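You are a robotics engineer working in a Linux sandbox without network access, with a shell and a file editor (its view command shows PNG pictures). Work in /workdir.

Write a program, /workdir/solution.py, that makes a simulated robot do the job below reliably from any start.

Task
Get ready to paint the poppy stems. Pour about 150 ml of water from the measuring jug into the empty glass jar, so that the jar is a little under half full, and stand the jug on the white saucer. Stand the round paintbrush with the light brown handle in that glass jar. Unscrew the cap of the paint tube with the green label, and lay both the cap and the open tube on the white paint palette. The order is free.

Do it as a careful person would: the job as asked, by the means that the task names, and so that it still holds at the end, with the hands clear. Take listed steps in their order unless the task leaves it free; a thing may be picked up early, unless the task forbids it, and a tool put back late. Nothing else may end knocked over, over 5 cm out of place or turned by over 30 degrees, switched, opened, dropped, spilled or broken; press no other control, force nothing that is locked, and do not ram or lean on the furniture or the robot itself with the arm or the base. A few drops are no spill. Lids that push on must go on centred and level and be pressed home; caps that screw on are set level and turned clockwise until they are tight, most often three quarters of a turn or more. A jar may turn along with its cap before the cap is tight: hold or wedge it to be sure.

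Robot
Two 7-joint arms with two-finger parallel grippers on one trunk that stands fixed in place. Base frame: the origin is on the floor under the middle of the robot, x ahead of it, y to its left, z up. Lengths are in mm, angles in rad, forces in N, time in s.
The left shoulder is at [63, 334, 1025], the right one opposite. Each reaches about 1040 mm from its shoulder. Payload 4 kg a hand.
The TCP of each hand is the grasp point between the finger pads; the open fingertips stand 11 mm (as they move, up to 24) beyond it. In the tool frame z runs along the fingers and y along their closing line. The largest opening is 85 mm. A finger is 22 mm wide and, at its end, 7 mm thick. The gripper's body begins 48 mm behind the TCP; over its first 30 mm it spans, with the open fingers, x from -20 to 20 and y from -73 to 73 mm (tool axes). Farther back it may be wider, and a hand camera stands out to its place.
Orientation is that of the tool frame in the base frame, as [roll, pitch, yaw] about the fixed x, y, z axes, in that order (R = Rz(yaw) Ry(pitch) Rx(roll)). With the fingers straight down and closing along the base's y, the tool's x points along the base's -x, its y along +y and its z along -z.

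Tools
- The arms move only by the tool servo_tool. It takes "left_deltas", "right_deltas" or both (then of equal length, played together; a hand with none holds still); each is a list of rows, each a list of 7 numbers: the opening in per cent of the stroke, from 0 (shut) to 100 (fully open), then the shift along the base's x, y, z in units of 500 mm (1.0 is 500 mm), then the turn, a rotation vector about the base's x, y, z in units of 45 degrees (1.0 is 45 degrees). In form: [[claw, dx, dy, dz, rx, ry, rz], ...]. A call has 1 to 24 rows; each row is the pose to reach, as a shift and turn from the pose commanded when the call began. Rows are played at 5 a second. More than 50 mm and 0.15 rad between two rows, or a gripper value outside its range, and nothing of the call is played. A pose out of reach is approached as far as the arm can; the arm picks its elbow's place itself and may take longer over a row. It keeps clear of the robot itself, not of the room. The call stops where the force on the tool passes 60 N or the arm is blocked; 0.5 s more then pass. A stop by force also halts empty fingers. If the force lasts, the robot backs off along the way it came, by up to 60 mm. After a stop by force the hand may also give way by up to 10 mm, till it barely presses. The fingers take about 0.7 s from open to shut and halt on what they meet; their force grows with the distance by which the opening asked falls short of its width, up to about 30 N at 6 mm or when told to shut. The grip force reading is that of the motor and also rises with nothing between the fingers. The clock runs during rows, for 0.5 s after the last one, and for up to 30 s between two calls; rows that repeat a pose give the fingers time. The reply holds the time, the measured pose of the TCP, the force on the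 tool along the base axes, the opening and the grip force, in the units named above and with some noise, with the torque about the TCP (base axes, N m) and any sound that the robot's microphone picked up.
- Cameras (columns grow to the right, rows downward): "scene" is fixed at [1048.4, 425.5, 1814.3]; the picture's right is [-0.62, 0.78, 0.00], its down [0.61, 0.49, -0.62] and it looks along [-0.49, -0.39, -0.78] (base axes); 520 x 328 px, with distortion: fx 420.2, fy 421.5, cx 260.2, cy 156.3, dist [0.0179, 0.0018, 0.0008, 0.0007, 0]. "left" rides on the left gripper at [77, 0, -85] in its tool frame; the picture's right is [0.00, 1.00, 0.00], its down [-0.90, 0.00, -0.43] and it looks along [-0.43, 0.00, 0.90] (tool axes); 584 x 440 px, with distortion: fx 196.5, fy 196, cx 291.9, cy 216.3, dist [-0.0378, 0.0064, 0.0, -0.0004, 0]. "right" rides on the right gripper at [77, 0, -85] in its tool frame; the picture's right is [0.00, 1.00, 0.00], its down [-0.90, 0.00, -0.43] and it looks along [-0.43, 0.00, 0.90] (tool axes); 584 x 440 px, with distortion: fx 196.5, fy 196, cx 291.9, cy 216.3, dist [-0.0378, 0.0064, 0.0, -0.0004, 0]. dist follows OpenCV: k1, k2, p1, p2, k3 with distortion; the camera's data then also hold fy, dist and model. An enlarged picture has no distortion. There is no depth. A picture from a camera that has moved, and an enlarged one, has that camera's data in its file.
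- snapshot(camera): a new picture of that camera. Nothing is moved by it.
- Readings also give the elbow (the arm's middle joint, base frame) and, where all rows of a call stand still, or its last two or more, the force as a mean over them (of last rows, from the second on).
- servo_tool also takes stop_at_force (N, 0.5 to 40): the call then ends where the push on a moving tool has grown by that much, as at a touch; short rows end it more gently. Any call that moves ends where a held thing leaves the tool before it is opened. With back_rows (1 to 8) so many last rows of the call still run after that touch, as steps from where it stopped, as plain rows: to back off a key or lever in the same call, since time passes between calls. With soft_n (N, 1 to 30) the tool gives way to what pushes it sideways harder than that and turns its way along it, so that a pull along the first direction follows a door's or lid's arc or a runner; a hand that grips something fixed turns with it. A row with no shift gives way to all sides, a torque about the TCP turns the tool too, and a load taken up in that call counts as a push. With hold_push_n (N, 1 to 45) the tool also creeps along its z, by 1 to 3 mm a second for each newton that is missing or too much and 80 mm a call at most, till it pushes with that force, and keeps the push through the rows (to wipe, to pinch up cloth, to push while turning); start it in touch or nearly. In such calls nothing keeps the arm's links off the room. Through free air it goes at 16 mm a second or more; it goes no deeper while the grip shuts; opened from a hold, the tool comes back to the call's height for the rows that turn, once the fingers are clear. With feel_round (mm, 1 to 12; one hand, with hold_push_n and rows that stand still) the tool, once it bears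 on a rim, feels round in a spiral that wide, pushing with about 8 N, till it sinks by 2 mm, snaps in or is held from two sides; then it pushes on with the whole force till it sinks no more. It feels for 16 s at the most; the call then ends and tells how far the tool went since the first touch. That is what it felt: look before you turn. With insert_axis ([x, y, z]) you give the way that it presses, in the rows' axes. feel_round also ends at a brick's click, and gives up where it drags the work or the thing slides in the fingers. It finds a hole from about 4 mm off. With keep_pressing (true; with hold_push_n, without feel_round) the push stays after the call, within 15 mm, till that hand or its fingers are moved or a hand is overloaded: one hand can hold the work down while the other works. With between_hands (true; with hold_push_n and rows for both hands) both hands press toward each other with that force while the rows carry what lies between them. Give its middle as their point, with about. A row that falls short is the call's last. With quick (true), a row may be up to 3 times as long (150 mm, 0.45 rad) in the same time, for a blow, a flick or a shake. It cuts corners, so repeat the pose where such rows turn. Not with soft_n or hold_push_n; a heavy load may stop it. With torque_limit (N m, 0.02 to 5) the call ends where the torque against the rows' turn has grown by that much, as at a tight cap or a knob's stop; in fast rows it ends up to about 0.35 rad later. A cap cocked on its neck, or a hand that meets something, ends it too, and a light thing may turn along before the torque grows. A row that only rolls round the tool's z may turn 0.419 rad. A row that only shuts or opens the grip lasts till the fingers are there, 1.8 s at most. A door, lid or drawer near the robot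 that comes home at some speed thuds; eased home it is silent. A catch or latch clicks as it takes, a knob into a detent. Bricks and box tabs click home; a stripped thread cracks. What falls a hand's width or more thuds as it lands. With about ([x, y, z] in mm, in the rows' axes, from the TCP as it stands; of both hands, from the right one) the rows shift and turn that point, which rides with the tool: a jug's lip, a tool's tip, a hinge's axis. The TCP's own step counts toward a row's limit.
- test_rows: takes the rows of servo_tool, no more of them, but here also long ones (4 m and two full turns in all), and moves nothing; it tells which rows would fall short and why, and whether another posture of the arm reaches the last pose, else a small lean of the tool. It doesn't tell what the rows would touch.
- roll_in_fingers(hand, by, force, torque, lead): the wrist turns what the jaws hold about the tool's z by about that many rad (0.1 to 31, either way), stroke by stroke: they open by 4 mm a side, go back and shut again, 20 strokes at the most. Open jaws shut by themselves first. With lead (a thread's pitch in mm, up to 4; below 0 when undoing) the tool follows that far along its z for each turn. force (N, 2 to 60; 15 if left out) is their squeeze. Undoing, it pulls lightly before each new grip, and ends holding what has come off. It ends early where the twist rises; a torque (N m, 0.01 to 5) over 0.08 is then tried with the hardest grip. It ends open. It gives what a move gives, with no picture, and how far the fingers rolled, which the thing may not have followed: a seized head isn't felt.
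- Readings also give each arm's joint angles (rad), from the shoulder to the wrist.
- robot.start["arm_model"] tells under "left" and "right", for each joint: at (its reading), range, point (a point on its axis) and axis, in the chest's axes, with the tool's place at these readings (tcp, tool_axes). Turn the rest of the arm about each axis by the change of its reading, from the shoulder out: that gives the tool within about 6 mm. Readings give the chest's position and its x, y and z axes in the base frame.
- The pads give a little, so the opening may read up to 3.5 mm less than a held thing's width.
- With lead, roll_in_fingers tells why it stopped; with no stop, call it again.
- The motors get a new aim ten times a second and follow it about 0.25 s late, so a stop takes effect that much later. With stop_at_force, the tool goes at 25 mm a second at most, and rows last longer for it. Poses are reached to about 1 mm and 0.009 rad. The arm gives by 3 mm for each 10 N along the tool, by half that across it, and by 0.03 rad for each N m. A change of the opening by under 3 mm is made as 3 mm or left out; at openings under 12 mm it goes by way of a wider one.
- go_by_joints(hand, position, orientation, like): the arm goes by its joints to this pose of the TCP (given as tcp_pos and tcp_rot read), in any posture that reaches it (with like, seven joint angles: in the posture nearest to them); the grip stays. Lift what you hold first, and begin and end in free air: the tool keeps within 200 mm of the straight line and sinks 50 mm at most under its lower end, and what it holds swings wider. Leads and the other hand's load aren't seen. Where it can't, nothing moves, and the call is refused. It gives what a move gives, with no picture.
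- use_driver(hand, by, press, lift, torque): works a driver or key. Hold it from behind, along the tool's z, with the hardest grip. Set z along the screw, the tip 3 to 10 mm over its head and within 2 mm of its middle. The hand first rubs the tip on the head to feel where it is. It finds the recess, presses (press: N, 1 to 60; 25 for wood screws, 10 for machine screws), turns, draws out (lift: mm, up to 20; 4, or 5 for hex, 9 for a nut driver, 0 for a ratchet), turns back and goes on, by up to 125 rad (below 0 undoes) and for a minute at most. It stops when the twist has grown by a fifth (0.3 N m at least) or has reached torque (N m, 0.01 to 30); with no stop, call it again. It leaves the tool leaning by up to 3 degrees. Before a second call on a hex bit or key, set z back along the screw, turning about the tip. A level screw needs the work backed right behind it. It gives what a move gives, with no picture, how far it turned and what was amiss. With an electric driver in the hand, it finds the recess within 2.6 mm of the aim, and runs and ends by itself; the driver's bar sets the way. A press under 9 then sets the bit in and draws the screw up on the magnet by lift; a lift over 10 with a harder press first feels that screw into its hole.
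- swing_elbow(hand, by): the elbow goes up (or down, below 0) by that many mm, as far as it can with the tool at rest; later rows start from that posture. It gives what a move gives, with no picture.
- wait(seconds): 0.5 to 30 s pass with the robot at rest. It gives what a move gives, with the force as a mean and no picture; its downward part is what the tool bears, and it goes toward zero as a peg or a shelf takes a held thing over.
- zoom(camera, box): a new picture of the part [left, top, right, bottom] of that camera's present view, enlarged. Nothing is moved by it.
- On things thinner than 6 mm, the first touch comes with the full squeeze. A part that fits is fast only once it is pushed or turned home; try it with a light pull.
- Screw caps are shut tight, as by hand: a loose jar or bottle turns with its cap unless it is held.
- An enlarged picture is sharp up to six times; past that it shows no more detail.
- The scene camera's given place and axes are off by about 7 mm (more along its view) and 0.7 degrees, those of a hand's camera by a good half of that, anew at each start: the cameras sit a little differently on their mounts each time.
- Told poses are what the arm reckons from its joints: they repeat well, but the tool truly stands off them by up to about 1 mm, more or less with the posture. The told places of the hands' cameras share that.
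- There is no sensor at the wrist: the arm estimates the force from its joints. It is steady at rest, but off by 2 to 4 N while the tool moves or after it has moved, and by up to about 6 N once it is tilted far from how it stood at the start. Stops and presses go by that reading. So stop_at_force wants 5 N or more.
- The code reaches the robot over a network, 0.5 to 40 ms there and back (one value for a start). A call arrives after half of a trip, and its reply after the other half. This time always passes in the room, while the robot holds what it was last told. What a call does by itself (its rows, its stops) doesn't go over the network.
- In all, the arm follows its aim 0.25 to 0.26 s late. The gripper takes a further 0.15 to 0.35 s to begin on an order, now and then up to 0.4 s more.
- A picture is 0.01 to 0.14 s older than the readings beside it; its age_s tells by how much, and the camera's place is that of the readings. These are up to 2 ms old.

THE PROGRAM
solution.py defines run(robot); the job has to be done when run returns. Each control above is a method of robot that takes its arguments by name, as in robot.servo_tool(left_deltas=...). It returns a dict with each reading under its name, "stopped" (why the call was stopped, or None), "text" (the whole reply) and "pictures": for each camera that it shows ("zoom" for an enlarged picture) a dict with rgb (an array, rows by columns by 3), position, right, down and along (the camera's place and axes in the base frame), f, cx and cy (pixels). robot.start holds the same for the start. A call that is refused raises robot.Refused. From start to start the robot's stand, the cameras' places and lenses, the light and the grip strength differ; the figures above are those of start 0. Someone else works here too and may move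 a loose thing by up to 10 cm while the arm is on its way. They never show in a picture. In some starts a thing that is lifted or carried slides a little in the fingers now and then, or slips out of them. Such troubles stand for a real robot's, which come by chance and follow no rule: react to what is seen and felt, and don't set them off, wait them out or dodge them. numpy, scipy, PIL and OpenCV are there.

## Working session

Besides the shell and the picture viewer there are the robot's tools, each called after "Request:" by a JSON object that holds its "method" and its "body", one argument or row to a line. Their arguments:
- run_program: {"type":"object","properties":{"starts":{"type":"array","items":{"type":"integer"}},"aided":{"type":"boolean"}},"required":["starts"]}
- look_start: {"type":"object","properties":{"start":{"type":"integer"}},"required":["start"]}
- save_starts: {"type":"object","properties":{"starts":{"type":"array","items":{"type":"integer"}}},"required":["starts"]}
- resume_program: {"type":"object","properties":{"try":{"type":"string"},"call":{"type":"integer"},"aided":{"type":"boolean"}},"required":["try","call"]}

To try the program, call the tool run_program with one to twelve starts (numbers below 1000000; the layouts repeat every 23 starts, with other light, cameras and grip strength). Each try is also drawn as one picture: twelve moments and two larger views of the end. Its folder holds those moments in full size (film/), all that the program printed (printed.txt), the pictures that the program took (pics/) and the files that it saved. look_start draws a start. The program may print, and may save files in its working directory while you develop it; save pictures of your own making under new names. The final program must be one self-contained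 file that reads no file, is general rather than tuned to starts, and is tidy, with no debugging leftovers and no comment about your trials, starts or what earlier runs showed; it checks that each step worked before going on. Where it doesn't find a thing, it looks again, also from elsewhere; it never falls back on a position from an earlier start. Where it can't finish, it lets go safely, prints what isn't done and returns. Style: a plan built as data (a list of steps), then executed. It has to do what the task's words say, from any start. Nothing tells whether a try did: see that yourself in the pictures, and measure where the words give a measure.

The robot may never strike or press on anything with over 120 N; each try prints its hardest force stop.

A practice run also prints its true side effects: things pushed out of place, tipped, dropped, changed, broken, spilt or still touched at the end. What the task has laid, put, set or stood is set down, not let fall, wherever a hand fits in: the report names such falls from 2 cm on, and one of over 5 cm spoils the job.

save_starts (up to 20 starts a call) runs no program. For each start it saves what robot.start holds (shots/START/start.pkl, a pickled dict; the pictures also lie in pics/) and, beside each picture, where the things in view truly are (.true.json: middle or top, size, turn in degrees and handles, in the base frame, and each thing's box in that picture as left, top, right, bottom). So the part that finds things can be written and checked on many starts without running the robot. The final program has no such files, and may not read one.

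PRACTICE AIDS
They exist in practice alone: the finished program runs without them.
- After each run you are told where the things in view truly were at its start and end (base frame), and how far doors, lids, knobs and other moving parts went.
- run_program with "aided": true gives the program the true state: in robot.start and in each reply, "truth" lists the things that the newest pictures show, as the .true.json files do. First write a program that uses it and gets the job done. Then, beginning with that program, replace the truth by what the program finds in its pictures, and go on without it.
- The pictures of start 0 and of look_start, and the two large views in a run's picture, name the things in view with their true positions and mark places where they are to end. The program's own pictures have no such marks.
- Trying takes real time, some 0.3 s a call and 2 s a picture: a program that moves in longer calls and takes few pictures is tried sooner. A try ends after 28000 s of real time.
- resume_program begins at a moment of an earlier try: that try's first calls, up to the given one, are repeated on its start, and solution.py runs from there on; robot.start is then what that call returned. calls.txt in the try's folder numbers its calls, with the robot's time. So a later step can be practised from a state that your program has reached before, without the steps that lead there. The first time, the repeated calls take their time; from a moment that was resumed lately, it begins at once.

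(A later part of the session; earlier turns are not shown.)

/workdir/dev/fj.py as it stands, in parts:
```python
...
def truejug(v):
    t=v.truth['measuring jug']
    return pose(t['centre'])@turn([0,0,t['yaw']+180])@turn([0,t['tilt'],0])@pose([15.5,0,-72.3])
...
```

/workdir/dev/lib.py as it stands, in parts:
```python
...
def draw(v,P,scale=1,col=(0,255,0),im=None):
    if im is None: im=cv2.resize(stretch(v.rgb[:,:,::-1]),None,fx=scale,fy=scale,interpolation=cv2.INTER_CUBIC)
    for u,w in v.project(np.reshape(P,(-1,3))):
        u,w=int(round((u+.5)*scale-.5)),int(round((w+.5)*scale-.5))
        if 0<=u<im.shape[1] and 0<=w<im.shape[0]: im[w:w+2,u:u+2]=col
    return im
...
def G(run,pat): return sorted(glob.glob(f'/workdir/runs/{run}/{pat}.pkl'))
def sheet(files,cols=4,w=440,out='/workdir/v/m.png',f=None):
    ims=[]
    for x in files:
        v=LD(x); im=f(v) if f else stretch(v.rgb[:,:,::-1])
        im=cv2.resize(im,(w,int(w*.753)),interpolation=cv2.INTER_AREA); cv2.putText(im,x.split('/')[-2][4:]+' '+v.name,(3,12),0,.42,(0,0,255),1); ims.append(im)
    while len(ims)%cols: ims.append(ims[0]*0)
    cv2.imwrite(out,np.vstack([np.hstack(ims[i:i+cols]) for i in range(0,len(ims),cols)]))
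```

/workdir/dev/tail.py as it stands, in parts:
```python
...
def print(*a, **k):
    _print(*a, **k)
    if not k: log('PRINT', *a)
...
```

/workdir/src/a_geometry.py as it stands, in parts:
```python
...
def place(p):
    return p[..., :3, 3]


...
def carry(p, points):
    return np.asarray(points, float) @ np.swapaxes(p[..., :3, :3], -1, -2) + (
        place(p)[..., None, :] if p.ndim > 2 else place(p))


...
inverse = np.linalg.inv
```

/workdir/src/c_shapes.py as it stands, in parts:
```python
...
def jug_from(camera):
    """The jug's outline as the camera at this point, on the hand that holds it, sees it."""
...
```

```bash
cd /workdir; cat src/h_tube.py src/i_brush.py src/j_plan.py; cat dev/tail.py dev/mk.sh dev/lg.sh dev/sm.sh dev/lib.py dev/fj.py
```

```text
# ---------------------------------------------------------------- the steps: tube and cap

TUBE_LEAN, TUBE_WIDTH = 20, 20
TUBE_GRASP = hand_down((15, 0, TUBE_AXIS), 0, TUBE_LEAN, 0) @ pose(-19 * Z)
GENTLE = 3.2, 6.2     # the squeeze, in N, that holds the tube and presses no paint out
CAP_DEPTH = 18.5      # from the TCP to the middle of the held cap


def take_tube(studio):
    hand, tube = studio.right, studio.tube
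    if hand.has(tube):
        return
    put_back(studio, hand)
    studio.rest(studio.left)
    studio.find(tube, hand)
    studio.reach_for(tube, hand, TUBE_GRASP, 32, 70)
    studio.feel_down(hand, tube, TUBE_GRASP)
    hand.pinch(TUBE_WIDTH, *GENTLE)
    studio.lift(hand, tube, 40)


def unscrew_cap(studio):
    left, right = studio.left, studio.right
    at_cap = lambda back: frame(carry(right.held, (TUBE_CAP + CAP_DEPTH + back, 0, 9)), -right.held[:3, 0], Z)
    studio.travel(right, hand_down((520, 0, studio.table + 190), 90, 35 + TUBE_LEAN, 90))
    right.check_load()
    left.grip(30)
    studio.travel(left, at_cap(130))
    left.move(at_cap(30))
    right.follow([(right.look(carry(right.held, (5, 0, 9)), 130), TUBE),
                  (left.look(carry(right.held, (TUBE_CAP, 0, 9)), 70), TUBE_END)], (3.5, 1.2, 3.5, 1.5, 3.5, 1.5))
    left.move(at_cap(20), speed=50)
    if left.move(at_cap(0), speed=20, touch=7):
        raise Failed("a finger met the tube on the way to the cap")
    for _ in range(3):
        studio.link.call("roll_in_fingers", hand="left", by=-14, force=12, lead=-1.5)
        if left.gap < 14:
            break
    else:
        raise Failed("the cap does not come off")
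    left.opening, studio.tube.shape, studio.cap.at = 0, OPEN_TUBE, studio.tube.at
    left.take(studio.cap, frame((CAP_DEPTH + 5) * Z, -Z, X))
    left.shift(30 * right.held[:3, 0], speed=40)
    left.move(at_cap(140))


def mixing_spot(studio, across, area=0):
    """A point on one of the palette's two mixing areas; 0 is the one farther from the robot."""
    spots = [carry(studio.palette.at, (across, y, PALETTE_FLOOR)) for y in (58, -58)]
    return sorted(spots, key=lambda spot: -spot[0])[area]


def take_cap(studio):
    hand = studio.left
    if hand.load is studio.cap:
        return
    studio.find(studio.palette, hand)
    studio.survey(hand)
    raise Failed("no cap")


def lay_on_palette(studio, hand, target, opening):
    studio.travel(hand, pose(110 * Z) @ target)
    if not studio.still_there(studio.palette, hand, share=0.6, within=12):
        raise Failed("the palette is no longer where it was")
    hand.move(pose(16 * Z) @ target, speed=60)
    studio.set_down(hand, 16, studio.table + PALETTE_FLOOR, opening)


def lay_cap(studio):
    studio.find(studio.palette, studio.left)
    lay_on_palette(studio, studio.left, hand_down(mixing_spot(studio, -35) + (CAP_DEPTH + 5) * Z, 0), 26)


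def check_on_palette(studio, thing):
    studio.find(studio.palette, studio.left)
    studio.find(thing, studio.left)
    across, along, _ = carry(inverse(studio.palette.at), place(thing.at))
    if abs(across) > 100 or abs(along) > 140:
        raise Failed(f"the {thing.name} does not lie on the palette")


def check_cap(studio):
    check_on_palette(studio, studio.cap)


def lay_tube(studio):
    hand = studio.right
    if apart(place(hand.pose), place(studio.palette.at)) < 250:
        studio.rest(hand)
    studio.find(studio.palette, studio.left)
    studio.rest(studio.left)
    spot = mixing_spot(studio, 58)
    outward = azimuth(spot - hand.arm.shoulder)
    target = hand_down(spot + 10 * heading(outward) + 8.5 * Z, outward, 30, outward) @ pose(-19 * Z)
    lay_on_palette(studio, hand, target, 32)


def check_tube(studio):
    studio.rest(studio.right)
    check_on_palette(studio, studio.tube)


# ---------------------------------------------------------------- the steps: brush

BRUSH_GRASP = hand_down((-58, 0, FINGERTIPS), 180)
BRUSH_LEAN, BRUSH_TOWARD = 27, 60


def take_brush(studio):
    hand, brush = studio.right, studio.brush
    if hand.has(brush):
        return
    put_back(studio, hand)
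    studio.rest(studio.left)
    studio.find(brush, hand)
    studio.reach_for(brush, hand, BRUSH_GRASP, 24, 70)
    studio.feel_down(hand, brush, BRUSH_GRASP)
    hand.grip(0)
    if not 2 < hand.gap < 8:
        raise Failed(f"the fingers closed to {hand.gap} mm, not on the brush's handle")
    studio.lift(hand, brush, 40)


def leaning(studio, toward, lean, tip):
    """The brush's pose over or in the jar; the tip is given by how far back and how high it is."""
    return (pose(place(studio.jar.at)) @ turn(np.multiply.outer(toward + 180, Z)) @ pose((tip[0], 0, tip[1]))
            @ turn((90 - lean) * Y) @ pose((-BRUSH_HALF, 0, -BRUSH_AXIS)))


def stand_brush(studio):
    hand, eye = studio.right, studio.left
    holding = lambda *tip: leaning(studio, BRUSH_TOWARD, BRUSH_LEAN, tip) @ inverse(hand.hold)
    studio.rest(eye)
    studio.find(studio.jar, hand)
    studio.travel(hand, holding(0, JAR_HEIGHT + 25), hanging=60)
    watch_jar(studio, 150, 330)
    hand.follow([(eye.look(place(hand.held), 260), brush_from(eye.seen_from(hand.held)))],
                (3.5, 0, 3.5, 0, 3.5, 0), slides=(0, 10))
    hand.move(holding(0, JAR_HEIGHT + 10), speed=50)
    if not sees_jar(studio, eye):
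        raise Failed("the jar is not seen under the brush")
    hand.move(holding(8, 75), speed=50)
    hand.move(holding(22, 20), speed=50)
    hand.move(holding(28, 5), speed=15, touch=6)
    hand.release(26, studio.table)
    hand.shift(-70 * hand.pose[:3, 2], speed=70)


def check_brush(studio):
    hand = studio.right
    studio.rest(studio.left)
    studio.find(studio.jar, hand)
    view = hand.look(place(studio.jar.at) + JAR_HEIGHT * Z, 200)
    tried = leaning(studio, np.arange(0, 360, 2), 32, (31, 5))
    found = fit([(view, BRUSH)], BRUSH.best(view, tried, 2.5), (2, 3, 2, 0, 2, 3))
    if BRUSH.score(view, found) < 0.3:
        raise Failed("the brush is not seen in the jar")


# ---------------------------------------------------------------- the steps: letting go

def put_back(studio, hand):
    """Set what the hand still holds down where it was taken from; a jug that hangs loose, where it is."""
    thing = hand.load
    if thing is None:
        return
    if thing is not studio.jug:
        studio.travel(hand, pose(CARRY_HEIGHT * Z) @ thing.at @ inverse(hand.hold))
    elif hand.secure:
        carry_jug(studio, pose(CARRY_HEIGHT * Z) @ thing.at)
    studio.set_down(hand, CARRY_HEIGHT + 10, thing.at[2, 3], hand.gap + 16)


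def clear_hands(studio):
    for hand in (studio.right, studio.left):
        put_back(studio, hand)
        studio.rest(hand)


# ---------------------------------------------------------------- the plan

ATTEMPTS = 6


@dataclass(frozen=True)
class Job:
    """Steps toward one goal. If one fails they begin again; what is still held isn't taken anew."""
    goal: str
    steps: tuple
    check: tuple = ()     # looks that show the goal to hold; they are repeated at the end
    needs: tuple = ()     # the goals that have to be reached first


LOOKED, OPENED = "the table is looked over", "the green tube is open"
PLAN = [
    Job(LOOKED, (look_round,)),
    Job("the saucer is found", (find_saucer,), needs=(LOOKED,)),
    Job("150 ml of water are in the jar", (take_jug, bring_jug_to_jar, pour), needs=(LOOKED,)),
    Job("the jug stands on the saucer", (take_jug, stand_jug), (check_jug,), (LOOKED, "the saucer is found")),
    Job(OPENED, (take_tube, unscrew_cap), needs=(LOOKED,)),
    Job("the cap is on the palette", (take_cap, lay_cap), (check_cap,), (OPENED,)),
    Job("the open tube is on the palette", (take_tube, lay_tube), (check_tube,), (OPENED,)),
    Job("the brush stands in the jar", (take_brush, stand_brush), (check_brush,), (LOOKED,)),
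]
CLOSING = Job("the hands are clear", (clear_hands,))


def attempt(steps, studio):
    """Run the steps, and tell whether all of them worked."""
    try:
        for step in steps:
            step(studio)
        return True
    except Failed as trouble:
        print(f"{step.__name__}: {trouble}")
    try:
        studio.recover()
    except Failed as trouble:
        print(f"recover: {trouble}")
    return False


def carry_out(job, studio):
    return any(attempt(job.steps + job.check, studio) for _ in range(ATTEMPTS))


def run(robot):
    studio, missed = Studio(robot), []
    for job in PLAN:
        if set(job.needs) & set(missed) or not carry_out(job, studio):
            missed.append(job.goal)
    for job in PLAN[:-1]:
        if job.goal not in missed and not attempt(job.check, studio) and not carry_out(job, studio):
            missed.append(job.goal)
    if not carry_out(CLOSING, studio):
        missed.append(CLOSING.goal)
    print("Not done: " + "; ".join(missed) if missed else "All done.")

# ---- dev hooks
import pickle, time
LOG = open('log.txt', 'w')
def log(*a):
    print(*[np.round(x, 2).tolist() if isinstance(x, (np.ndarray, float, np.floating)) else x for x in a], file=LOG, flush=True)
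_print = print
def print(*a, **k):
    _print(*a, **k)
    if not k: log('PRINT', *a)
DEV = dict(step='', n=0, known={}, st=None, thing=None)
NAMES = {'measuring jug': ('jug', 180, 15.5), 'glass jar': ('jar', 0, 0), 'saucer': ('saucer', 0, 0), 'sap green paint tube': ('tube', 90, 0), 'round paintbrush': ('brush', -90, 0), 'paint palette': ('palette', 0, 0)}
NAMES['tube cap'] = ('cap', 0, 0)
THINGS = 'jug jar saucer tube cap brush palette'.split()
_call = Link.call
def call(self, name, **k):
    try: o = _call(self, name, **k)
    except Failed as e: log('REFUSED', name, str(e)[:150]); raise
    st = DEV['st']
    for t in o.get('truth') or []:
        n = t['name']
        if n == 'tube cap' and t['centre'][0] > 700 and abs(t['centre'][1] - 110) < 110: continue
        if n not in NAMES and 'cap' not in n and 'slat' not in n and 'brush' not in n:
            old = DEV.setdefault('others', {}).get(n); DEV['others'][n] = t
            if old and np.linalg.norm(np.subtract(t['centre'], old['centre'])) > 12: log('MOVED other', self.readings['t'], n, old['centre'], t['centre'])
        if n in NAMES:
            old = DEV['known'].get(n); held = [h for h in (st.left, st.right) if h.load is getattr(st, NAMES[n][0])]
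            if held:
                p = held[0].pose; loc = carry(inverse(p), t['centre'])
                if np.linalg.norm(loc - DEV.get('in' + n, 999)) > 2.5: log('  inhand', self.readings['t'], n[-5:], loc.round(), 'z', t['centre'][2], t['yaw'], t['tilt'], 'gap', held[0].gap, held[0].squeeze); DEV['in' + n] = loc
            elif old and (n != 'tube cap' or st.cap.at is not None) and np.linalg.norm(np.subtract(t['centre'], old['centre'])) > 3: log('MOVED', self.readings['t'], n, old['centre'], old['yaw'], '->', t['centre'], t['yaw'], t['tilt'], 'tcp', place(st.left.pose).round(), place(st.right.pose).round())
            DEV['known'][n] = t
    if name == 'zoom': DEV['pic'] = dict(o['pictures']['zoom'], truth=o.get('truth'))
    if name == 'roll_in_fingers': log('  roll', o['text'][-90:].replace('\n', '|'), 'gaps', st.left.gap, st.right.gap, st.right.squeeze)
    elif o.get('stopped'): log('  stop', o['t'], o['stopped'][8:60], place(st.left.pose if 'left_deltas' in k else st.right.pose))
    for t in o.get('truth') or []:
        if 'blob' in t['name'] or 'drop' in t['name']: log('BLOB', t['name'], t['centre'])
    for key in o:
        if 'sound' in key and o[key]: log('  SOUND', o.get('t'), o[key])
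    if name == 'go_by_joints': log('jump', k['hand'], o['t'], np.array(k['position']).round(), np.array(o[k['hand'] + '_joint angles']), np.array(o[k['hand'] + '_elbow']).round())
    return o
Link.call = call
_look = Hand.look
def look(self, *a, **k):
    v = _look(self, *a, **k); DEV['n'] += 1; st = DEV['st']
    v.name = f"{DEV['n']:03d}_{DEV['step']}_{self.side[0]}"
    pickle.dump(dict(DEV['pic'], tcp=self.pose, err=self.mount_error, table=st.table, at={n: getattr(st, n).at for n in THINGS}, hands={h.side: (h.pose, h.hold, h.gap) for h in (st.left, st.right)}, known=DEV['known']), open(v.name + '.pkl', 'wb'))
    return v
Hand.look = look
_grip = Hand.grip
def grip(self, w):
    _grip(self, w)
    if self.squeeze > 1: log('  grip', self.side, float(w), self.gap, self.squeeze)
Hand.grip = grip
for _n in ('find', 'still_there'):
    def _mk(f):
        def g(self, thing, *a, **k):
            DEV['thing'] = thing; return f(self, thing, *a, **k)
        return g
    setattr(Studio, _n, _mk(getattr(Studio, _n)))
_seen = seen
def seen(shape, view, guess, *a, **k):
    ok = _seen(shape, view, guess, *a, **k); found = ok if ok is not None else _seen(shape, view, guess, -9); e = ''
    for n, (s, dy, off) in NAMES.items():
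        if getattr(DEV['st'], s) is DEV['thing'] and n in DEV['known']:
            t = DEV['known'][n]; d = inverse(pose([*t['centre'][:2], 750]) @ turn([0, 0, t['yaw'] + dy]) @ pose([off, 0, 0])) @ found
            e = f"err {place(d).round(1)} {yaw(d) * (shape.turn_step < 360):.1f}"
    log('  see', view.name, DEV['thing'].name, ok is not None, shape.score(view, found), 'shift', round(apart(place(found), place(guess)), 1), e); return ok
_init = Studio.__init__
def init(self, robot):
    DEV['st'] = self; _init(self, robot)
Studio.__init__ = init
def wrap(f):
    def g(st):
        DEV['step'] = f.__name__; log(f.__name__, st.link.readings['t'], 'cpu', round(time.process_time()))
        try: return f(st)
        except Failed as e: raise
    g.__name__ = f.__name__
    return g
PLAN = [Job(j.goal, tuple(map(wrap, j.steps)), tuple(map(wrap, j.check)), j.needs) for j in PLAN]
_jl = jar_level
def jar_level(view, *a):
    r = _jl(view, *a); log('  level', view.name, r, jar_volume(r or 0)); return r

_servo = Hand.servo
def servo(self, *a, **k):
    r = _servo(self, *a, **k)
    if 'dips' in k: log('  pinch', k['dips'][0], self.gap, self.squeeze)
    return r
Hand.servo = servo

_follow = Hand.follow
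def follow(self, s, *a, **k):
    old = self.held; e = ''
    try: _follow(self, s, *a, **k)
    finally:
        found = self.held if self.load else old
        for n, (a, dy, off) in NAMES.items():
            if getattr(DEV['st'], a) is self.load and n in DEV['known']:
                mid = dict(jug=(-15.5, 0, 72.3), tube=(0, 0, 7.3), brush=(0, 0, 3.5)).get(a, (0, 0, 5))
                e = f"err {(carry(found, mid) - DEV['known'][n]['centre']).round(1)} was {(carry(old, mid) - DEV['known'][n]['centre']).round(1)} tilt {np.degrees(np.arccos(min(1, found[2, 2]))):.1f}/{DEV['known'][n]['tilt']}"
        log('  follow', s[0][0].name, np.array([sh.score(v, found) for v, sh in s]), np.array([sh.score(v, old) for v, sh in s]), 'tcp', place(inverse(self.hold)).round(), e)
Hand.follow = follow
_score = Shape.score
def score(self, view, at):
    r = _score(self, view, at)
    if DEV['step'] == 'check_brush' and self is BRUSH: log('  brush', r, place(at))
    return r
Shape.score = score
cd /workdir; cat src/*.py > solution.py; [ "$1" = final ] || cat dev/tail.py >> solution.py; python3 -m py_compile solution.py; wc -l solution.py
d=${1:-$(ls -d /workdir/runs/*|tail -1)}; grep -v -E "${X:-^jump}" $d/log.txt | sed 's/\.0\b//g' | cut -c1-${W:-170}
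# summary of unusual things in the newest batch
n=${1:-$(ls /workdir/runs|tail -1|cut -c1-3)}
python3 - $n <<'PY'
import sys,glob,re
for d in sorted(glob.glob(f'/workdir/runs/{sys.argv[1]}_*')):
    L=[re.sub(r'\.0\b','',l.rstrip()) for l in open(d+'/log.txt')]
    lv=[l.split()[-1] for l in L if l.startswith('  level')]
    pin=[l.split()[-1] for l in L if l.startswith('  pinch')]
    print(d.split('_')[-1],'ml',' '.join(lv),'| pinch',' '.join(pin),'|',' '.join(l.split()[1] for l in L if l.startswith('  brush')))
    last={}
    for l in L:
        if l.startswith('  inhand'):
            m=re.match(r'  inhand \S+ (.{5}) \[(.*?)\]',l); p=[float(x) for x in m[2].split(',')]
            if m[1] in last and max(abs(a-b) for a,b in zip(p,last[m[1]]))>5.5: print('    ',l[:100],'from',last[m[1]])
            last[m[1]]=p
        elif re.match(r'MOVED|REFUSED|BLOB|  SOUND|PRINT',l) and 'All done' not in l and not (l.startswith('MOVED') and ('paintbrush' in l and ', 82' in l or 'tube cap' in l and ', 766]' in l)) or ' False ' in l: print('    ',l[:150])
PY
import glob,pickle,sys,time,json
sys.path.insert(0,'/workdir/dev')
from mont import mont
for f in sorted(glob.glob('/workdir/src/*.py')): exec(compile(open(f).read(),f,'exec'))
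np.set_printoptions(precision=2,suppress=True,linewidth=200)
def LV(f,err=np.zeros(6)):
    p=pickle.load(open(f,'rb')); t=p['tcp']; v=View(p,pose(*t) if isinstance(t,tuple) else t,np.array(err)); v.rgb=p['rgb']; v.truth={t['name']:t for t in (p.get('truth') or [])[::-1]}; v.pic=p; return v
def stretch(im,lo=.5,hi=99.5):
    a,b=np.percentile(im[im.sum(-1)>0],[lo,hi]); return np.clip((im-a)/(b-a)*255,0,255).astype(np.uint8)
def rect(v,T,ur,vr,s,g=None):
    us=np.arange(ur[0],ur[1],1/s); vs=np.arange(vr[1],vr[0],-1/s)
    P=place(T)+us[None,:,None]*T[:3,0]+vs[:,None,None]*T[:3,1]
    im=stretch(cv2.remap(v.rgb[:,:,::-1],v.project(P).astype(np.float32),None,cv2.INTER_CUBIC))
    if g:
        ov=im.copy()
        for u in range(int(np.ceil(ur[0]/g))*g,int(ur[1]),g):
            x=int(round((u-ur[0])*s)); cv2.line(ov,(x,0),(x,9999),(255,255,0),1)
            for i in(im,ov): cv2.putText(i,str(u),(x+2,10),0,0.35,(0,0,255),1)
        for u in range(int(np.ceil(vr[0]/g))*g,int(vr[1]),g):
            y=int(round((vr[1]-u)*s)); cv2.line(ov,(0,y),(9999,y),(255,255,0),1)
            for i in(im,ov): cv2.putText(i,str(u),(2,y-2),0,0.35,(0,0,255),1)
        im=cv2.addWeighted(im,0.75,ov,0.25,0)
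    return im
def draw(v,P,scale=1,col=(0,255,0),im=None):
    if im is None: im=cv2.resize(stretch(v.rgb[:,:,::-1]),None,fx=scale,fy=scale,interpolation=cv2.INTER_CUBIC)
    for u,w in v.project(np.reshape(P,(-1,3))):
        u,w=int(round((u+.5)*scale-.5)),int(round((w+.5)*scale-.5))
        if 0<=u<im.shape[1] and 0<=w<im.shape[0]: im[w:w+2,u:u+2]=col
    return im
def LD(f):
    p=pickle.load(open(f,'rb')); v=View(p,p['tcp'],p['err']); v.rgb=p['rgb']; v.pic=p; v.at=p['at']; v.table=p['table']; v.truth=p['known']; v.name=f.split('/')[-1][:-4]; return v
def G(run,pat): return sorted(glob.glob(f'/workdir/runs/{run}/{pat}.pkl'))
def sheet(files,cols=4,w=440,out='/workdir/v/m.png',f=None):
    ims=[]
    for x in files:
        v=LD(x); im=f(v) if f else stretch(v.rgb[:,:,::-1])
        im=cv2.resize(im,(w,int(w*.753)),interpolation=cv2.INTER_AREA); cv2.putText(im,x.split('/')[-2][4:]+' '+v.name,(3,12),0,.42,(0,0,255),1); ims.append(im)
    while len(ims)%cols: ims.append(ims[0]*0)
    cv2.imwrite(out,np.vstack([np.hstack(ims[i:i+cols]) for i in range(0,len(ims),cols)]))
exec(open('/workdir/dev/lib.py').read())
def truejug(v):
    t=v.truth['measuring jug']
    return pose(t['centre'])@turn([0,0,t['yaw']+180])@turn([0,t['tilt'],0])@pose([15.5,0,-72.3])
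def held(pat):
    out=[]
    for f in G(pat,'*_r'):
        v=LD(f); p,h,g=v.pic['hands']['right']
        if h is not None and g>45 and v.focal<260 and 'jug' in v.name and v.truth['measuring jug']['tilt']<15: v.f=f; out.append(v)
    return out
def parts(camera, rb=49.6, rt=58.5, zb=1):
    facing = azimuth(camera); d = np.hypot(*camera[:2]); 
    side = np.degrees(np.arccos(min(1,(rb + (rt-rb)/145*camera[2]) / d)))
    wall = lambda a, z: (rb + (rt-rb)/145*z) * heading(a) + z * Z
    walls = [(wall(a, z), heading(a), unit(wall(a,145)-wall(a,0)), ANY, 9) for a in (facing - side, facing + side) for z in np.linspace(10, 125, 8)]
    base = [(wall(a, zb), heading(a), heading(a+90), ANY, 9) for a in np.linspace(facing - side, facing + side, 8)]
    return walls, base
```

```bash
cd /workdir; ls runs | tail -8; ls runs/038_start31 | head -60; bash dev/lg.sh runs/038_start31 | sed -n 1,60p
```

```text
037_start14
037_start16
037_start3
037_start30
038_start24
038_start3
038_start30
038_start31
001_look_round_l.pkl
002_look_round_l.pkl
003_look_round_l.pkl
004_look_round_l.pkl
005_look_round_r.pkl
006_look_round_r.pkl
007_look_round_r.pkl
008_look_round_r.pkl
009_look_round_r.pkl
010_find_saucer_r.pkl
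011_take_jug_r.pkl
012_take_jug_r.pkl
013_take_jug_r.pkl
014_take_jug_r.pkl
015_bring_jug_to_jar_l.pkl
016_bring_jug_to_jar_l.pkl
017_bring_jug_to_jar_r.pkl
018_pour_l.pkl
019_pour_l.pkl
020_pour_r.pkl
021_pour_l.pkl
022_pour_l.pkl
023_pour_r.pkl
024_pour_l.pkl
025_pour_l.pkl
026_pour_r.pkl
027_pour_l.pkl
028_pour_l.pkl
029_pour_r.pkl
030_pour_l.pkl
031_stand_jug_r.pkl
032_stand_jug_r.pkl
033_check_jug_r.pkl
034_take_tube_r.pkl
035_take_tube_r.pkl
036_unscrew_cap_r.pkl
037_unscrew_cap_l.pkl
038_lay_cap_l.pkl
039_lay_cap_l.pkl
040_check_cap_l.pkl
041_check_cap_l.pkl
042_lay_tube_l.pkl
043_lay_tube_r.pkl
044_check_tube_l.pkl
045_check_tube_l.pkl
046_take_brush_r.pkl
047_take_brush_r.pkl
048_stand_brush_r.pkl
049_stand_brush_l.pkl
050_stand_brush_l.pkl
051_stand_brush_l.pkl
052_check_brush_r.pkl
053_check_brush_r.pkl
054_check_jug_r.pkl
055_check_cap_l.pkl
056_check_cap_l.pkl
057_check_tube_l.pkl
058_check_tube_l.pkl
calls.txt
film
look_round 0 cpu 0
find_saucer 71.5 cpu 33
  see 010_find_saucer_r saucer True 0.71 shift 1 err [ 0.6 -0.2  1.6] 0
take_jug 104 cpu 34
  see 011_take_jug_r glass jar True 0.78 shift 0.4 err [0.9 0.2 1.6] 0
  see 012_take_jug_r measuring jug True 0.45 shift 0.3 err [-1.2 -0.7  1.6] -0.4
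  see 013_take_jug_r measuring jug True 0.4 shift 2.1 err [0.4 0.4 1.6] -0
  grip right 0 49.5 27.3
  inhand 118.8 g jug [-0, -61, 45] z 856 -90 2 gap 48.8 25.8
  follow 014_take_jug_r [0.42] [0.27] tcp [-78, 3, 115] err [ 0.6  0.6 -0.5] was [0.4 1.1 3.5] tilt 2.4/2
bring_jug_to_jar 118.8 cpu 35
  see 015_bring_jug_to_jar_l glass jar True 0.5 shift 2.8 err [-0.8  2.4  1.6] 0
  see 016_bring_jug_to_jar_l glass jar True 0.52 shift 2.8 err [-0.7  2.5  1.6] 0
  follow 017_bring_jug_to_jar_r [0.38] [0.33] tcp [-78, -1, 116] err [-5.2 -1.1 -1. ] was [ 0.5  0.4 -0.2] tilt 2.5/1
pour 131 cpu 36
  level 018_pour_l None 0
  see 019_pour_l glass jar True 0.48 shift 2.9 err [-0.8  2.6  1.6] 0
  follow 020_pour_r [0.3] [0.13] tcp [-77, 0, 116] err [-0.  -1.7  1.2] was [-4.2 -1.7 -0. ] tilt 52.2/51
  level 021_pour_l 9 23.09
  see 022_pour_l glass jar True 0.48 shift 2.8 err [-1.   2.3  1.6] 0
  follow 023_pour_r [0.34] [0.26] tcp [-76, 1, 116] err [-0.2 -2.   1.1] was [-1.1 -2.2  0.5] tilt 55.1/55
  level 024_pour_l 21 69.27
  see 025_pour_l glass jar True 0.47 shift 2.8 err [-0.9  2.4  1.6] 0
  follow 026_pour_r [0.3] [0.3] tcp [-76, 1, 116] err [-0.3 -2.   1.7] was [-0.3 -2.   1.7] tilt 57.8/58
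  level 027_pour_l 35.5 125.07
  see 028_pour_l glass jar True 0.48 shift 2.8 err [-0.9  2.4  1.6] 0
  follow 029_pour_r [0.33] [0.24] tcp [-75, 4, 139] err [  1.9 -18.3 -10.4] was [ 0.6 -1.2  1.4] tilt 58.1/60
  level 030_pour_l 50.5 182.8
take_jug 184.9 cpu 37
stand_jug 184.9 cpu 37
  follow 031_stand_jug_r [0.4] [0.18] tcp [-78, 2, 116] err [ 0.5  0.3 -0.9] was [ -1.4  -0.7 -21.4] tilt 3.1/2
  see 032_stand_jug_r saucer True 0.81 shift 0.5 err [0.2 0.2 1.6] 0
  stop 207.2 in row 16 (right hand): the force on the tool change [677.5, -353, 876.5]
check_jug 212 cpu 38
  see 033_check_jug_r measuring jug True 0.48 shift 0.4 err [-0.   0.1 10.6] 0.5
take_tube 220 cpu 38
  see 034_take_tube_r paint tube True 0.71 shift 1.4 err [ 0.6 -0.6  3.3] -0.1
  see 035_take_tube_r paint tube True 0.7 shift 0.6 err [ 1.  -1.1  3. ] 0.5
  stop 238.5 in row 9 (right hand): the force on the tool changed [462.3, -133.4, 775.9]
  pinch 1.5 20 3
  pinch 1.9 20.5 0
  pinch 2.3 20 0.1
  pinch 2.7 19.6 5.7
  inhand 252.3  tube [-17, -1, 20] z 793 1 87 gap 19.6 5.9
unscrew_cap 252.3 cpu 39
  follow 036_unscrew_cap_r [0.67, 0.62] [0.05, 0.07] tcp [8, 1, 30] err [0.8 0.2 2. ] was [-0.3 -0.9  1.9] tilt 33.9/52
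  roll ]|fingers rolled: -11.345|strokes: 4|stopped: it has come off its thread and is still held gaps 12.3 19.6 5.2
  inhand 323.1 e cap [1, 0, 17] z 962 -56 56 gap 12.3 27.8
take_cap 325.8 cpu 39
lay_cap 325.8 cpu 39
  see 038_lay_cap_l palette True 0.41 shift 1.3 err [ 2.5 -0.2  1.6] -0.4
  inhand 338.5 e cap [0, 1, 14] z 952 90 1 gap 12.3 27.8
  see 039_lay_cap_l palette True 0.28 shift 2.3 err [2.2 2.1 1.6] -0
  stop 344.8 in row 10 (left hand): the force on the tool changed [521.9, 404, 785.8]
MOVED 347.5 tube cap [522, 403, 772] 89 -> [520, 403, 766] 89 0 tcp [522, 404, 786] [519, 1, 944]
check_cap 349.4 cpu 40
  see 040_check_cap_l palette True 0.43 shift 0.2 err [ 2.6 -0.1  1.6] -0.3
  see 041_check_cap_l cap True 0.88 shift 1.4 err [ 0.9 -0.6  3.4] -0
take_tube 355.8 cpu 40
lay_tube 355.8 cpu 40
```

```bash
cd /workdir; cat > dev/t1.py <<'E'
exec(open('/workdir/dev/fj.py').read())
fs=G('038_start31','*_pour_r')+G('038_start30','*_pour_r')[:2]
def f(v):
    p,h,g=v.pic['hands']['right']
    tj=truejug(v)
    sh=jug_from(carry(inverse(tj),place(v.camera)))
    return draw(v,carry(tj,sh.points),1.5)
sheet(fs,cols=3,w=600,f=f)
print(fs)
E
python3 dev/t1.py
```

```text
['/workdir/runs/038_start31/020_pour_r.pkl', '/workdir/runs/038_start31/023_pour_r.pkl', '/workdir/runs/038_start31/026_pour_r.pkl', '/workdir/runs/038_start31/029_pour_r.pkl', '/workdir/runs/038_start30/020_pour_r.pkl', '/workdir/runs/038_start30/023_pour_r.pkl']
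```

View /workdir/v/m.png

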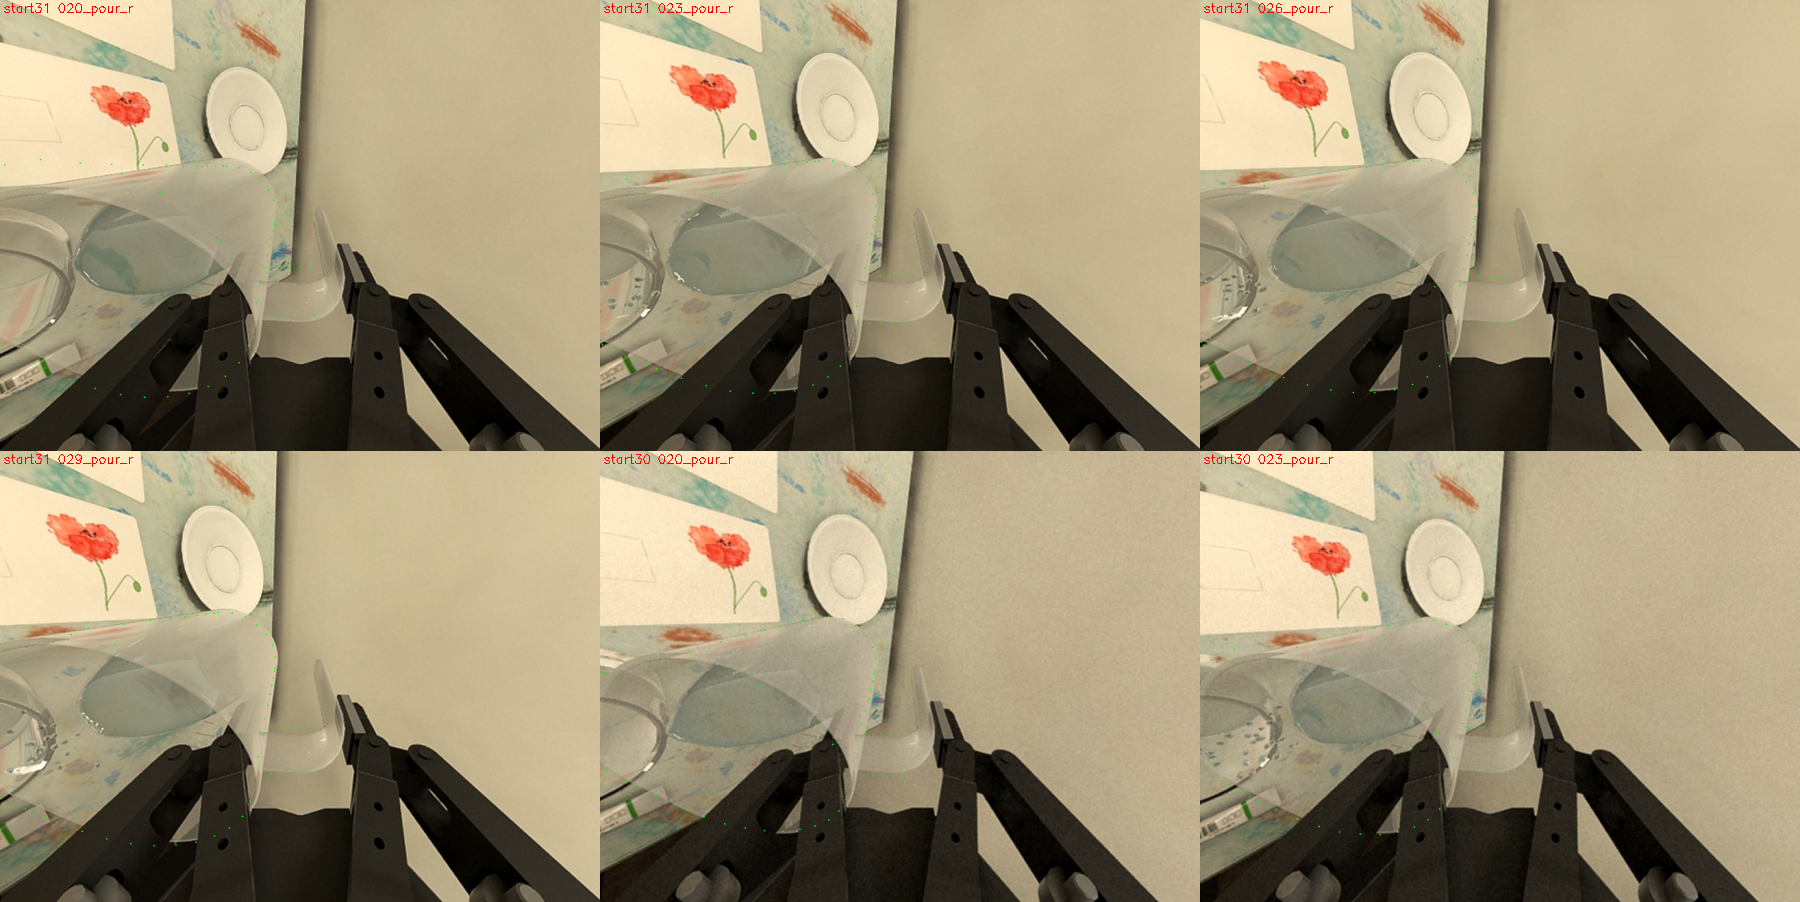

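```bash
cd /workdir; for d in runs/03[3-8]_*; do echo == $d; grep -E "inhand.*g jug|^(pour|bring|stand_jug|take_jug|check_jug)|level" $d/log.txt | sed 's/\.0\b//g' | awk '{ if ($1=="inhand") printf "\n    %s", $0; else if ($1=="level") printf " L%s", $NF; else printf " | %s %s", $1,$2 } END {print ""}' | cut -c1-200; done 2>/dev/null | head -150
```

```text
== runs/033_start14
 | take_jug 71.6
      inhand 119.2 g jug [-0, -63, 52] z 858 -90 0 gap 48.7 41.6 | bring_jug_to_jar 119.2 | pour 131.1 L0 L48.11 L100.06 L150.09 | take_jug 173.4 | stand_jug 173.4 | check_jug 200.1
== runs/033_start15
 | take_jug 72.6
      inhand 119.7 g jug [0, -61, 52] z 858 -90 2 gap 48.8 35.8 | bring_jug_to_jar 119.7 | pour 131.6 L0
      inhand 146.5 g jug [-1, -60, 58] z 906 -74 60 gap 48.4 34 L82.74 L157.79 | take_jug 165 | stand_jug 165 | check_jug 190.7
== runs/033_start16
 | take_jug 71.6
      inhand 119 g jug [-0, -62, 52] z 859 -90 0 gap 48.7 38.3 | bring_jug_to_jar 119 | pour 131.2 L0 L44.26 L96.21 L148.17 | take_jug 173.6 | stand_jug 173.6 | check_jug 200.1
== runs/033_start17
 | take_jug 71.7
      inhand 119.4 g jug [-0, -62, 54] z 857 -91 0 gap 48.9 21 | bring_jug_to_jar 119.4 | pour 131.4 L0 L65.42 L117.38 L146.24 | take_jug 174.7 | stand_jug 174.7
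      inhand 188.7 g jug [-1, -60, 57] z 853 -175 3 gap 48.3 20.1 | check_jug 200.5
== runs/033_start18
 | take_jug 72.7
      inhand 118.7 g jug [1, -61, 52] z 857 -90 1 gap 48.8 43.4 | bring_jug_to_jar 118.7 | pour 130.5 L0 L69.27 L123.15 L152.01 | take_jug 172.5 | stand_jug 172.5 | check_jug 198.9
== runs/033_start19
 | take_jug 71.5
      inhand 118.6 g jug [0, -62, 54] z 857 -90 0 gap 48.6 22.3 | bring_jug_to_jar 118.6 | pour 130.6 L0 L65.42 L123.15 L152.01 | take_jug 173.7 | stand_jug 173.7
      inhand 187.7 g jug [0, -60, 58] z 853 -173 3 gap 48.3 21 | check_jug 199.6
== runs/034_start20
 | take_jug 71.8
      inhand 117.3 g jug [0, -61, 52] z 858 -90 1 gap 48.9 32 | bring_jug_to_jar 117.3 | pour 129.1 L0 L51.95 L107.76 L152.01 | take_jug 171.9 | stand_jug 171.9 | check_jug 198.1
== runs/034_start21
 | take_jug 71.1
      inhand 117.4 g jug [-0, -62, 50] z 859 -90 0 gap 49.3 37.3 | bring_jug_to_jar 117.4 | pour 129.4 L0 L38.48 L98.14 L142.39 L159.71 | take_jug 180.9 | stand_jug 180.9 | check_jug 206.9
== runs/034_start22
 | take_jug 72.5
      inhand 119.7 g jug [-0, -62, 52] z 859 -90 0 gap 48.8 41.5 | bring_jug_to_jar 119.7 | pour 131.6
      inhand 136.9 g jug [1, -60, 56] z 896 -78 50 gap 48.5 40.1 L0 L100.06 L146.24 | take_jug 164.7 | stand_jug 164.7 | check_jug 190.6
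== runs/034_start23
 | take_jug 71.5
      inhand 119.1 g jug [-0, -62, 52] z 858 -90 1 gap 48.7 34.6 | bring_jug_to_jar 119.1 | pour 130.1 L0 L73.12 L125.07 L155.86 | take_jug 172.7 | stand_jug 172.7 | check_jug 198.1
== runs/034_start24
 | take_jug 71.7
      inhand 117.3 g jug [1, -62, 53] z 858 -90 0 gap 48.7 37.9 | bring_jug_to_jar 117.3 | pour 129.4
      inhand 134.9 g jug [3, -60, 61] z 893 -71 50 gap 47.6 34.8 L0 L101.98 L150.09 | take_jug 162.4 | stand_jug 162.4 | check_jug 187.9
== runs/034_start25
 | take_jug 72.9
      inhand 119.8 g jug [1, -61, 54] z 857 -90 2 gap 48.8 32.7 | bring_jug_to_jar 119.8 | pour 131.8 L0 L71.2 L119.3 L152.01 | take_jug 174.6 | stand_jug 174.6 | check_jug 200.9
== runs/034_start26
 | take_jug 72
      inhand 119.1 g jug [0, -61, 54] z 857 -90 1 gap 48.8 40.5 | bring_jug_to_jar 119.1 | pour 130.1 L0 L78.89 L123.15 L152.01 | take_jug 173.3 | stand_jug 173.3 | check_jug 198.7
== runs/034_start27
 | take_jug 72
      inhand 118.3 g jug [-1, -63, 52] z 858 -90 0 gap 48.9 40.5 | bring_jug_to_jar 118.3 | pour 130.5 L0 L57.73 L105.83 L152.01 | take_jug 173.2 | stand_jug 173.2 | check_jug 199.3
== runs/034_start28
 | take_jug 71.6
      inhand 118.2 g jug [-0, -62, 53] z 858 -90 0 gap 48.8 38.1 | bring_jug_to_jar 118.2 | pour 130 L0 L55.8 L111.61 L146.24 | take_jug 173 | stand_jug 173 | check_jug 199.1
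== runs/034_start29
 | take_jug 72.3
      inhand 121 g jug [-0, -62, 53] z 857 -90 0 gap 48.6 38.2 | bring_jug_to_jar 121 | pour 131.9 L0 L51.95 L101.98 L148.17 | take_jug 174.5 | stand_jug 174.5 | check_jug 199.7 | take_jug 206.9 | tak
== runs/035_start24
 | take_jug 102
      inhand 118 g jug [0, -62, 54] z 858 -90 0 gap 48.7 38.5 | bring_jug_to_jar 118 | pour 130.4
      inhand 135.8 g jug [1, -59, 60] z 894 -76 50 gap 48.4 37.6 L0 L36.56 L86.59 L136.62 L153.94
      inhand 181.4 g jug [2, -60, 62] z 860 -80 1 gap 48.1 34.8 | take_jug 181.4 | stand_jug 181.4 | check_jug 208.1 | check_jug 469.1
== runs/035_start3
 | take_jug 103.1
      inhand 119.9 g jug [-1, -61, 55] z 857 -91 1 gap 48.3 21.1 | bring_jug_to_jar 119.9
      inhand 130 g jug [-2, -58, 63] z 849 -81 3 gap 48.3 20.4 | pour 130.9
      inhand 136.5 g jug [-2, -60, 68] z 886 -83 49 gap 47.9 19.1 L0 L3.85 L61.58 L121.23 L152.01 | take_jug 183.3 | stand_jug 183.3 | check_jug 208.6 | check_jug 481.6
== runs/035_start30
 | take_jug 103.8
      inhand 118.7 g jug [0, -59, 60] z 852 -90 4 gap 48.4 35.7 | bring_jug_to_jar 118.7 | pour 131.1 L0 L0 L50.03 L123.15 L161.63 | take_jug 184.3 | stand_jug 184.3 | check_jug 211.5 | check_jug 473.
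== runs/036_start24
 | take_jug 100
      inhand 116.1 g jug [-0, -60, 43] z 857 -90 2 gap 48.7 37 | bring_jug_to_jar 116.1 | take_jug 130.2 | bring_jug_to_jar 166 | take_jug 179.7
      inhand 216 g jug [0, -60, 69] z 828 -99 4 gap 47.6 38.4 | take_jug 216
      inhand 241.2 g jug [1, -61, 42] z 857 -101 2 gap 48.7 37.2 | bring_jug_to_jar 241.2
      inhand 252.8 g jug [-6, -58, 71] z 835 -82 3 gap 48.1 38 | take_jug 255.4
      inhand 287.7 g jug [0, -61, 43] z 856 -104 2 gap 48.7 37.7 | stand_jug 287.7
      inhand 294.1 g jug [1, -61, 47] z 858 160 4 gap 48.7 35.4
      inhand 296.4 g jug [2, -60, 50] z 856 139 4 gap 48.1 34 | take_jug 297.4 | take_jug 330.7 | take_jug 353.1
== runs/036_start3
 | take_jug 101
      inhand 117.6 g jug [-2, -61, 44] z 855 -91 2 gap 49 20.7 | bring_jug_to_jar 117.6 | take_jug 130.8 | bring_jug_to_jar 165.8 | take_jug 178.7
      inhand 213.2 g jug [-1, -58, 72] z 828 -108 5 gap 47.6 21.6 | take_jug 213.2 | take_jug 244.6 | take_jug 271.7
      inhand 296.3 g jug [0, -62, 44] z 856 -15 2 gap 49 20.6 | stand_jug 296.3 | take_jug 331.5 | stand_jug 351.1
      inhand 371.3 g jug [1, -60, 49] z 859 -20 4 gap 48.3 20.1 | take_jug 385.5
== runs/036_start30
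 | take_jug 102.8
      inhand 120.3 g jug [1, -60, 61] z 840 -90 3 gap 48.4 37.6 | bring_jug_to_jar 120.3 | take_jug 134.3
      inhand 171.1 g jug [1, -60, 42] z 857 -90 2 gap 48.8 36 | bring_jug_to_jar 171.1
      inhand 182.4 g jug [-8, -53, 82] z 828 -94 10 gap 4.4 34.9 | take_jug 185.6
      inhand 210.4 g jug [0, -61, 42] z 857 -90 1 gap 48.8 36 | bring_jug_to_jar 210.4 | take_jug 223.6 | take_jug 257.8 | take_jug 275.9 | take_jug 301.2 | take_jug 330.6
== runs/036_start31
 | take_jug 100.9
      inhand 115.8 g jug [-1, -61, 44] z 856 -91 2 gap 48.8 26.8 | bring_jug_to_jar 115.8 | take_jug 129.8 | bring_jug_to_jar 165.5 | take_jug 179.2 | bring_jug_to_jar 212.2
      inhand 223.5 g jug [-0, -60, 49] z 859 -83 5 gap 48.8 26.3 | take_jug 226.2
      inhand 259.2 g jug [-1, -61, 44] z 856 -102 2 gap 48.8 26.5 | bring_jug_to_jar 259.2 | take_jug 272.8 | stand_jug 307.4
      inhand 315.8 g jug [-1, -55, 65] z 842 130 7 gap 50.4 25.2 | take_jug 316.9
      inhand 322.4 g jug [-1, -58, 65] z 859 -132 3 gap 48.4 26.7
      inhand 350.1 g jug [-1, -61, 44] z 856 -113 2 gap 48.8 26.7 | stand_jug 350.1 | take_jug 359.4 | stand_jug 393.6 | take_jug 401.9
      inhand 436.1 g jug [0, -59, 72] z 827 -92 5 gap 48 27
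      inhand 438.2 g jug [-1, -34, 109] z 822 -99 0 gap 5.9 1.3
== runs/037_start14

      inhand 29.2 g jug [0, -61, 40] z 858 -89 1 gap 49.3 39.3
      inhand 55.4 g jug [0, -63, 49] z 857 -89 1 gap 48.7 40.8
      inhand 82 g jug [-0, -62, 55] z 859 -90 0 gap 48.7 42.1
      inhand 108.8 g jug [-0, -61, 40] z 856 -89 2 gap 49.3 40.6
      inhand 136.6 g jug [-0, -62, 49] z 857 -90 0 gap 48.7 40.9
      inhand 162.8 g jug [0, -63, 54] z 859 -89 0 gap 48.7 41.1
      inhand 189.2 g jug [-1, -62, 40] z 858 -89 1 gap 49.3 40.2
      inhand 215.3 g jug [-0, -62, 49] z 857 -89 1 gap 48.7 41
      inhand 241.5 g jug [-0, -63, 55] z 859 -89 0 gap 48.7 41.9
      inhand 267.9 g jug [0, -61, 40] z 858 -90 1 gap 49.3 40.3
      inhand 294.3 g jug [-0, -62, 48] z 858 -89 1 gap 48.7 40.4
      inhand 320.8 g jug [-0, -63, 55] z 858 -90 0 gap 48.7 41.1
      inhand 346.9 g jug [-0, -62, 41] z 857 -90 1 gap 49.3 40.5
      inhand 373.2 g jug [-1, -62, 48] z 858 -90 1 gap 48.7 40.4
      inhand 400.1 g jug [-0, -62, 55] z 857 -90 1 gap 48.7 41.1
      inhand 426.7 g jug [0, -61, 41] z 857 -89 1 gap 49.3 39.9
      inhand 455.1 g jug [-0, -63, 48] z 858 -90 1 gap 48.7 41.2
      inhand 481.4 g jug [-0, -62, 54] z 858 -90 0 gap 48.7 41.8
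== runs/037_start16

      inhand 29.4 g jug [-0, -61, 41] z 857 -90 1 gap 49.3 37.6
      inhand 55.5 g jug [-0, -62, 49] z 857 -90 1 gap 49.3 38.6
      inhand 82.6 g jug [-0, -62, 55] z 858 -89 1 gap 48.7 38
      inhand 108.7 g jug [-1, -61, 40] z 858 -87 1 gap 49.3 37.3
      inhand 134.8 g jug [-0, -62, 49] z 858 -90 1 gap 49.3 37.9
      inhand 161.3 g jug [-0, -63, 55] z 858 -89 0 gap 48.7 38.3
      inhand 187 g jug [-0, -61, 41] z 857 -90 2 gap 49.3 37.3
      inhand 213.5 g jug [-0, -61, 47] z 858 -90 1 gap 49.3 38.2
      inhand 239.9 g jug [0, -62, 55] z 858 -89 0 gap 48.7 38
      inhand 265.7 g jug [-0, -61, 42] z 857 -90 2 gap 49.3 36.1
      inhand 291.8 g jug [-0, -61, 49] z 857 -90 1 gap 49.3 37.8
      inhand 318.3 g jug [-1, -62, 56] z 857 -90 2 gap 48.7 38.7
      inhand 345 g jug [0, -61, 41] z 857 -87 1 gap 49.3 37.5
      inhand 371.1 g jug [-0, -61, 48] z 858 -90 1 gap 49.3 38.9
      inhand 397.5 g jug [0, -62, 54] z 858 -89 1 gap 48.7 38.1
      inhand 423.4 g jug [-0, -61, 41] z 857 -90 1 gap 48.7 37.2
      inhand 449.9 g jug [0, -62, 48] z 858 -90 0 gap 49.3 37.7
      inhand 476.1 g jug [-0, -62, 54] z 859 -90 0 gap 48.7 38.5
== runs/037_start3

      inhand 30.1 g jug [-1, -61, 43] z 855 -90 2 gap 49 20.3
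      inhand 38.3 g jug [0, -59, 55] z 906 -87 52 gap 48.3 19.8
      inhand 55.8 g jug [-1, -61, 50] z 855 -87 2 gap 49 21
      inhand 83.3 g jug [-0, -61, 56] z 858 -89 1 gap 48.3 20.6
      inhand 109.5 g jug [-1, -61, 42] z 856 -89 2 gap 49 20.8
      inhand 111.2 g jug [1, -60, 50] z 849 -68 4 gap 49 20.1
      inhand 143.5 g jug [-1, -60, 54] z 911 -87 51 gap 48.3 20
      inhand 161.5 g jug [-1, -61, 57] z 857 -87 2 gap 48.3 21.3
      inhand 188 g jug [-1, -61, 43] z 856 -88 1 gap 49 20.9
      inhand 214.8 g jug [-0, -61, 50] z 856 -88 2 gap 49 21
      inhand 241.8 g jug [-1, -62, 56] z 857 -88 1 gap 49 21
```

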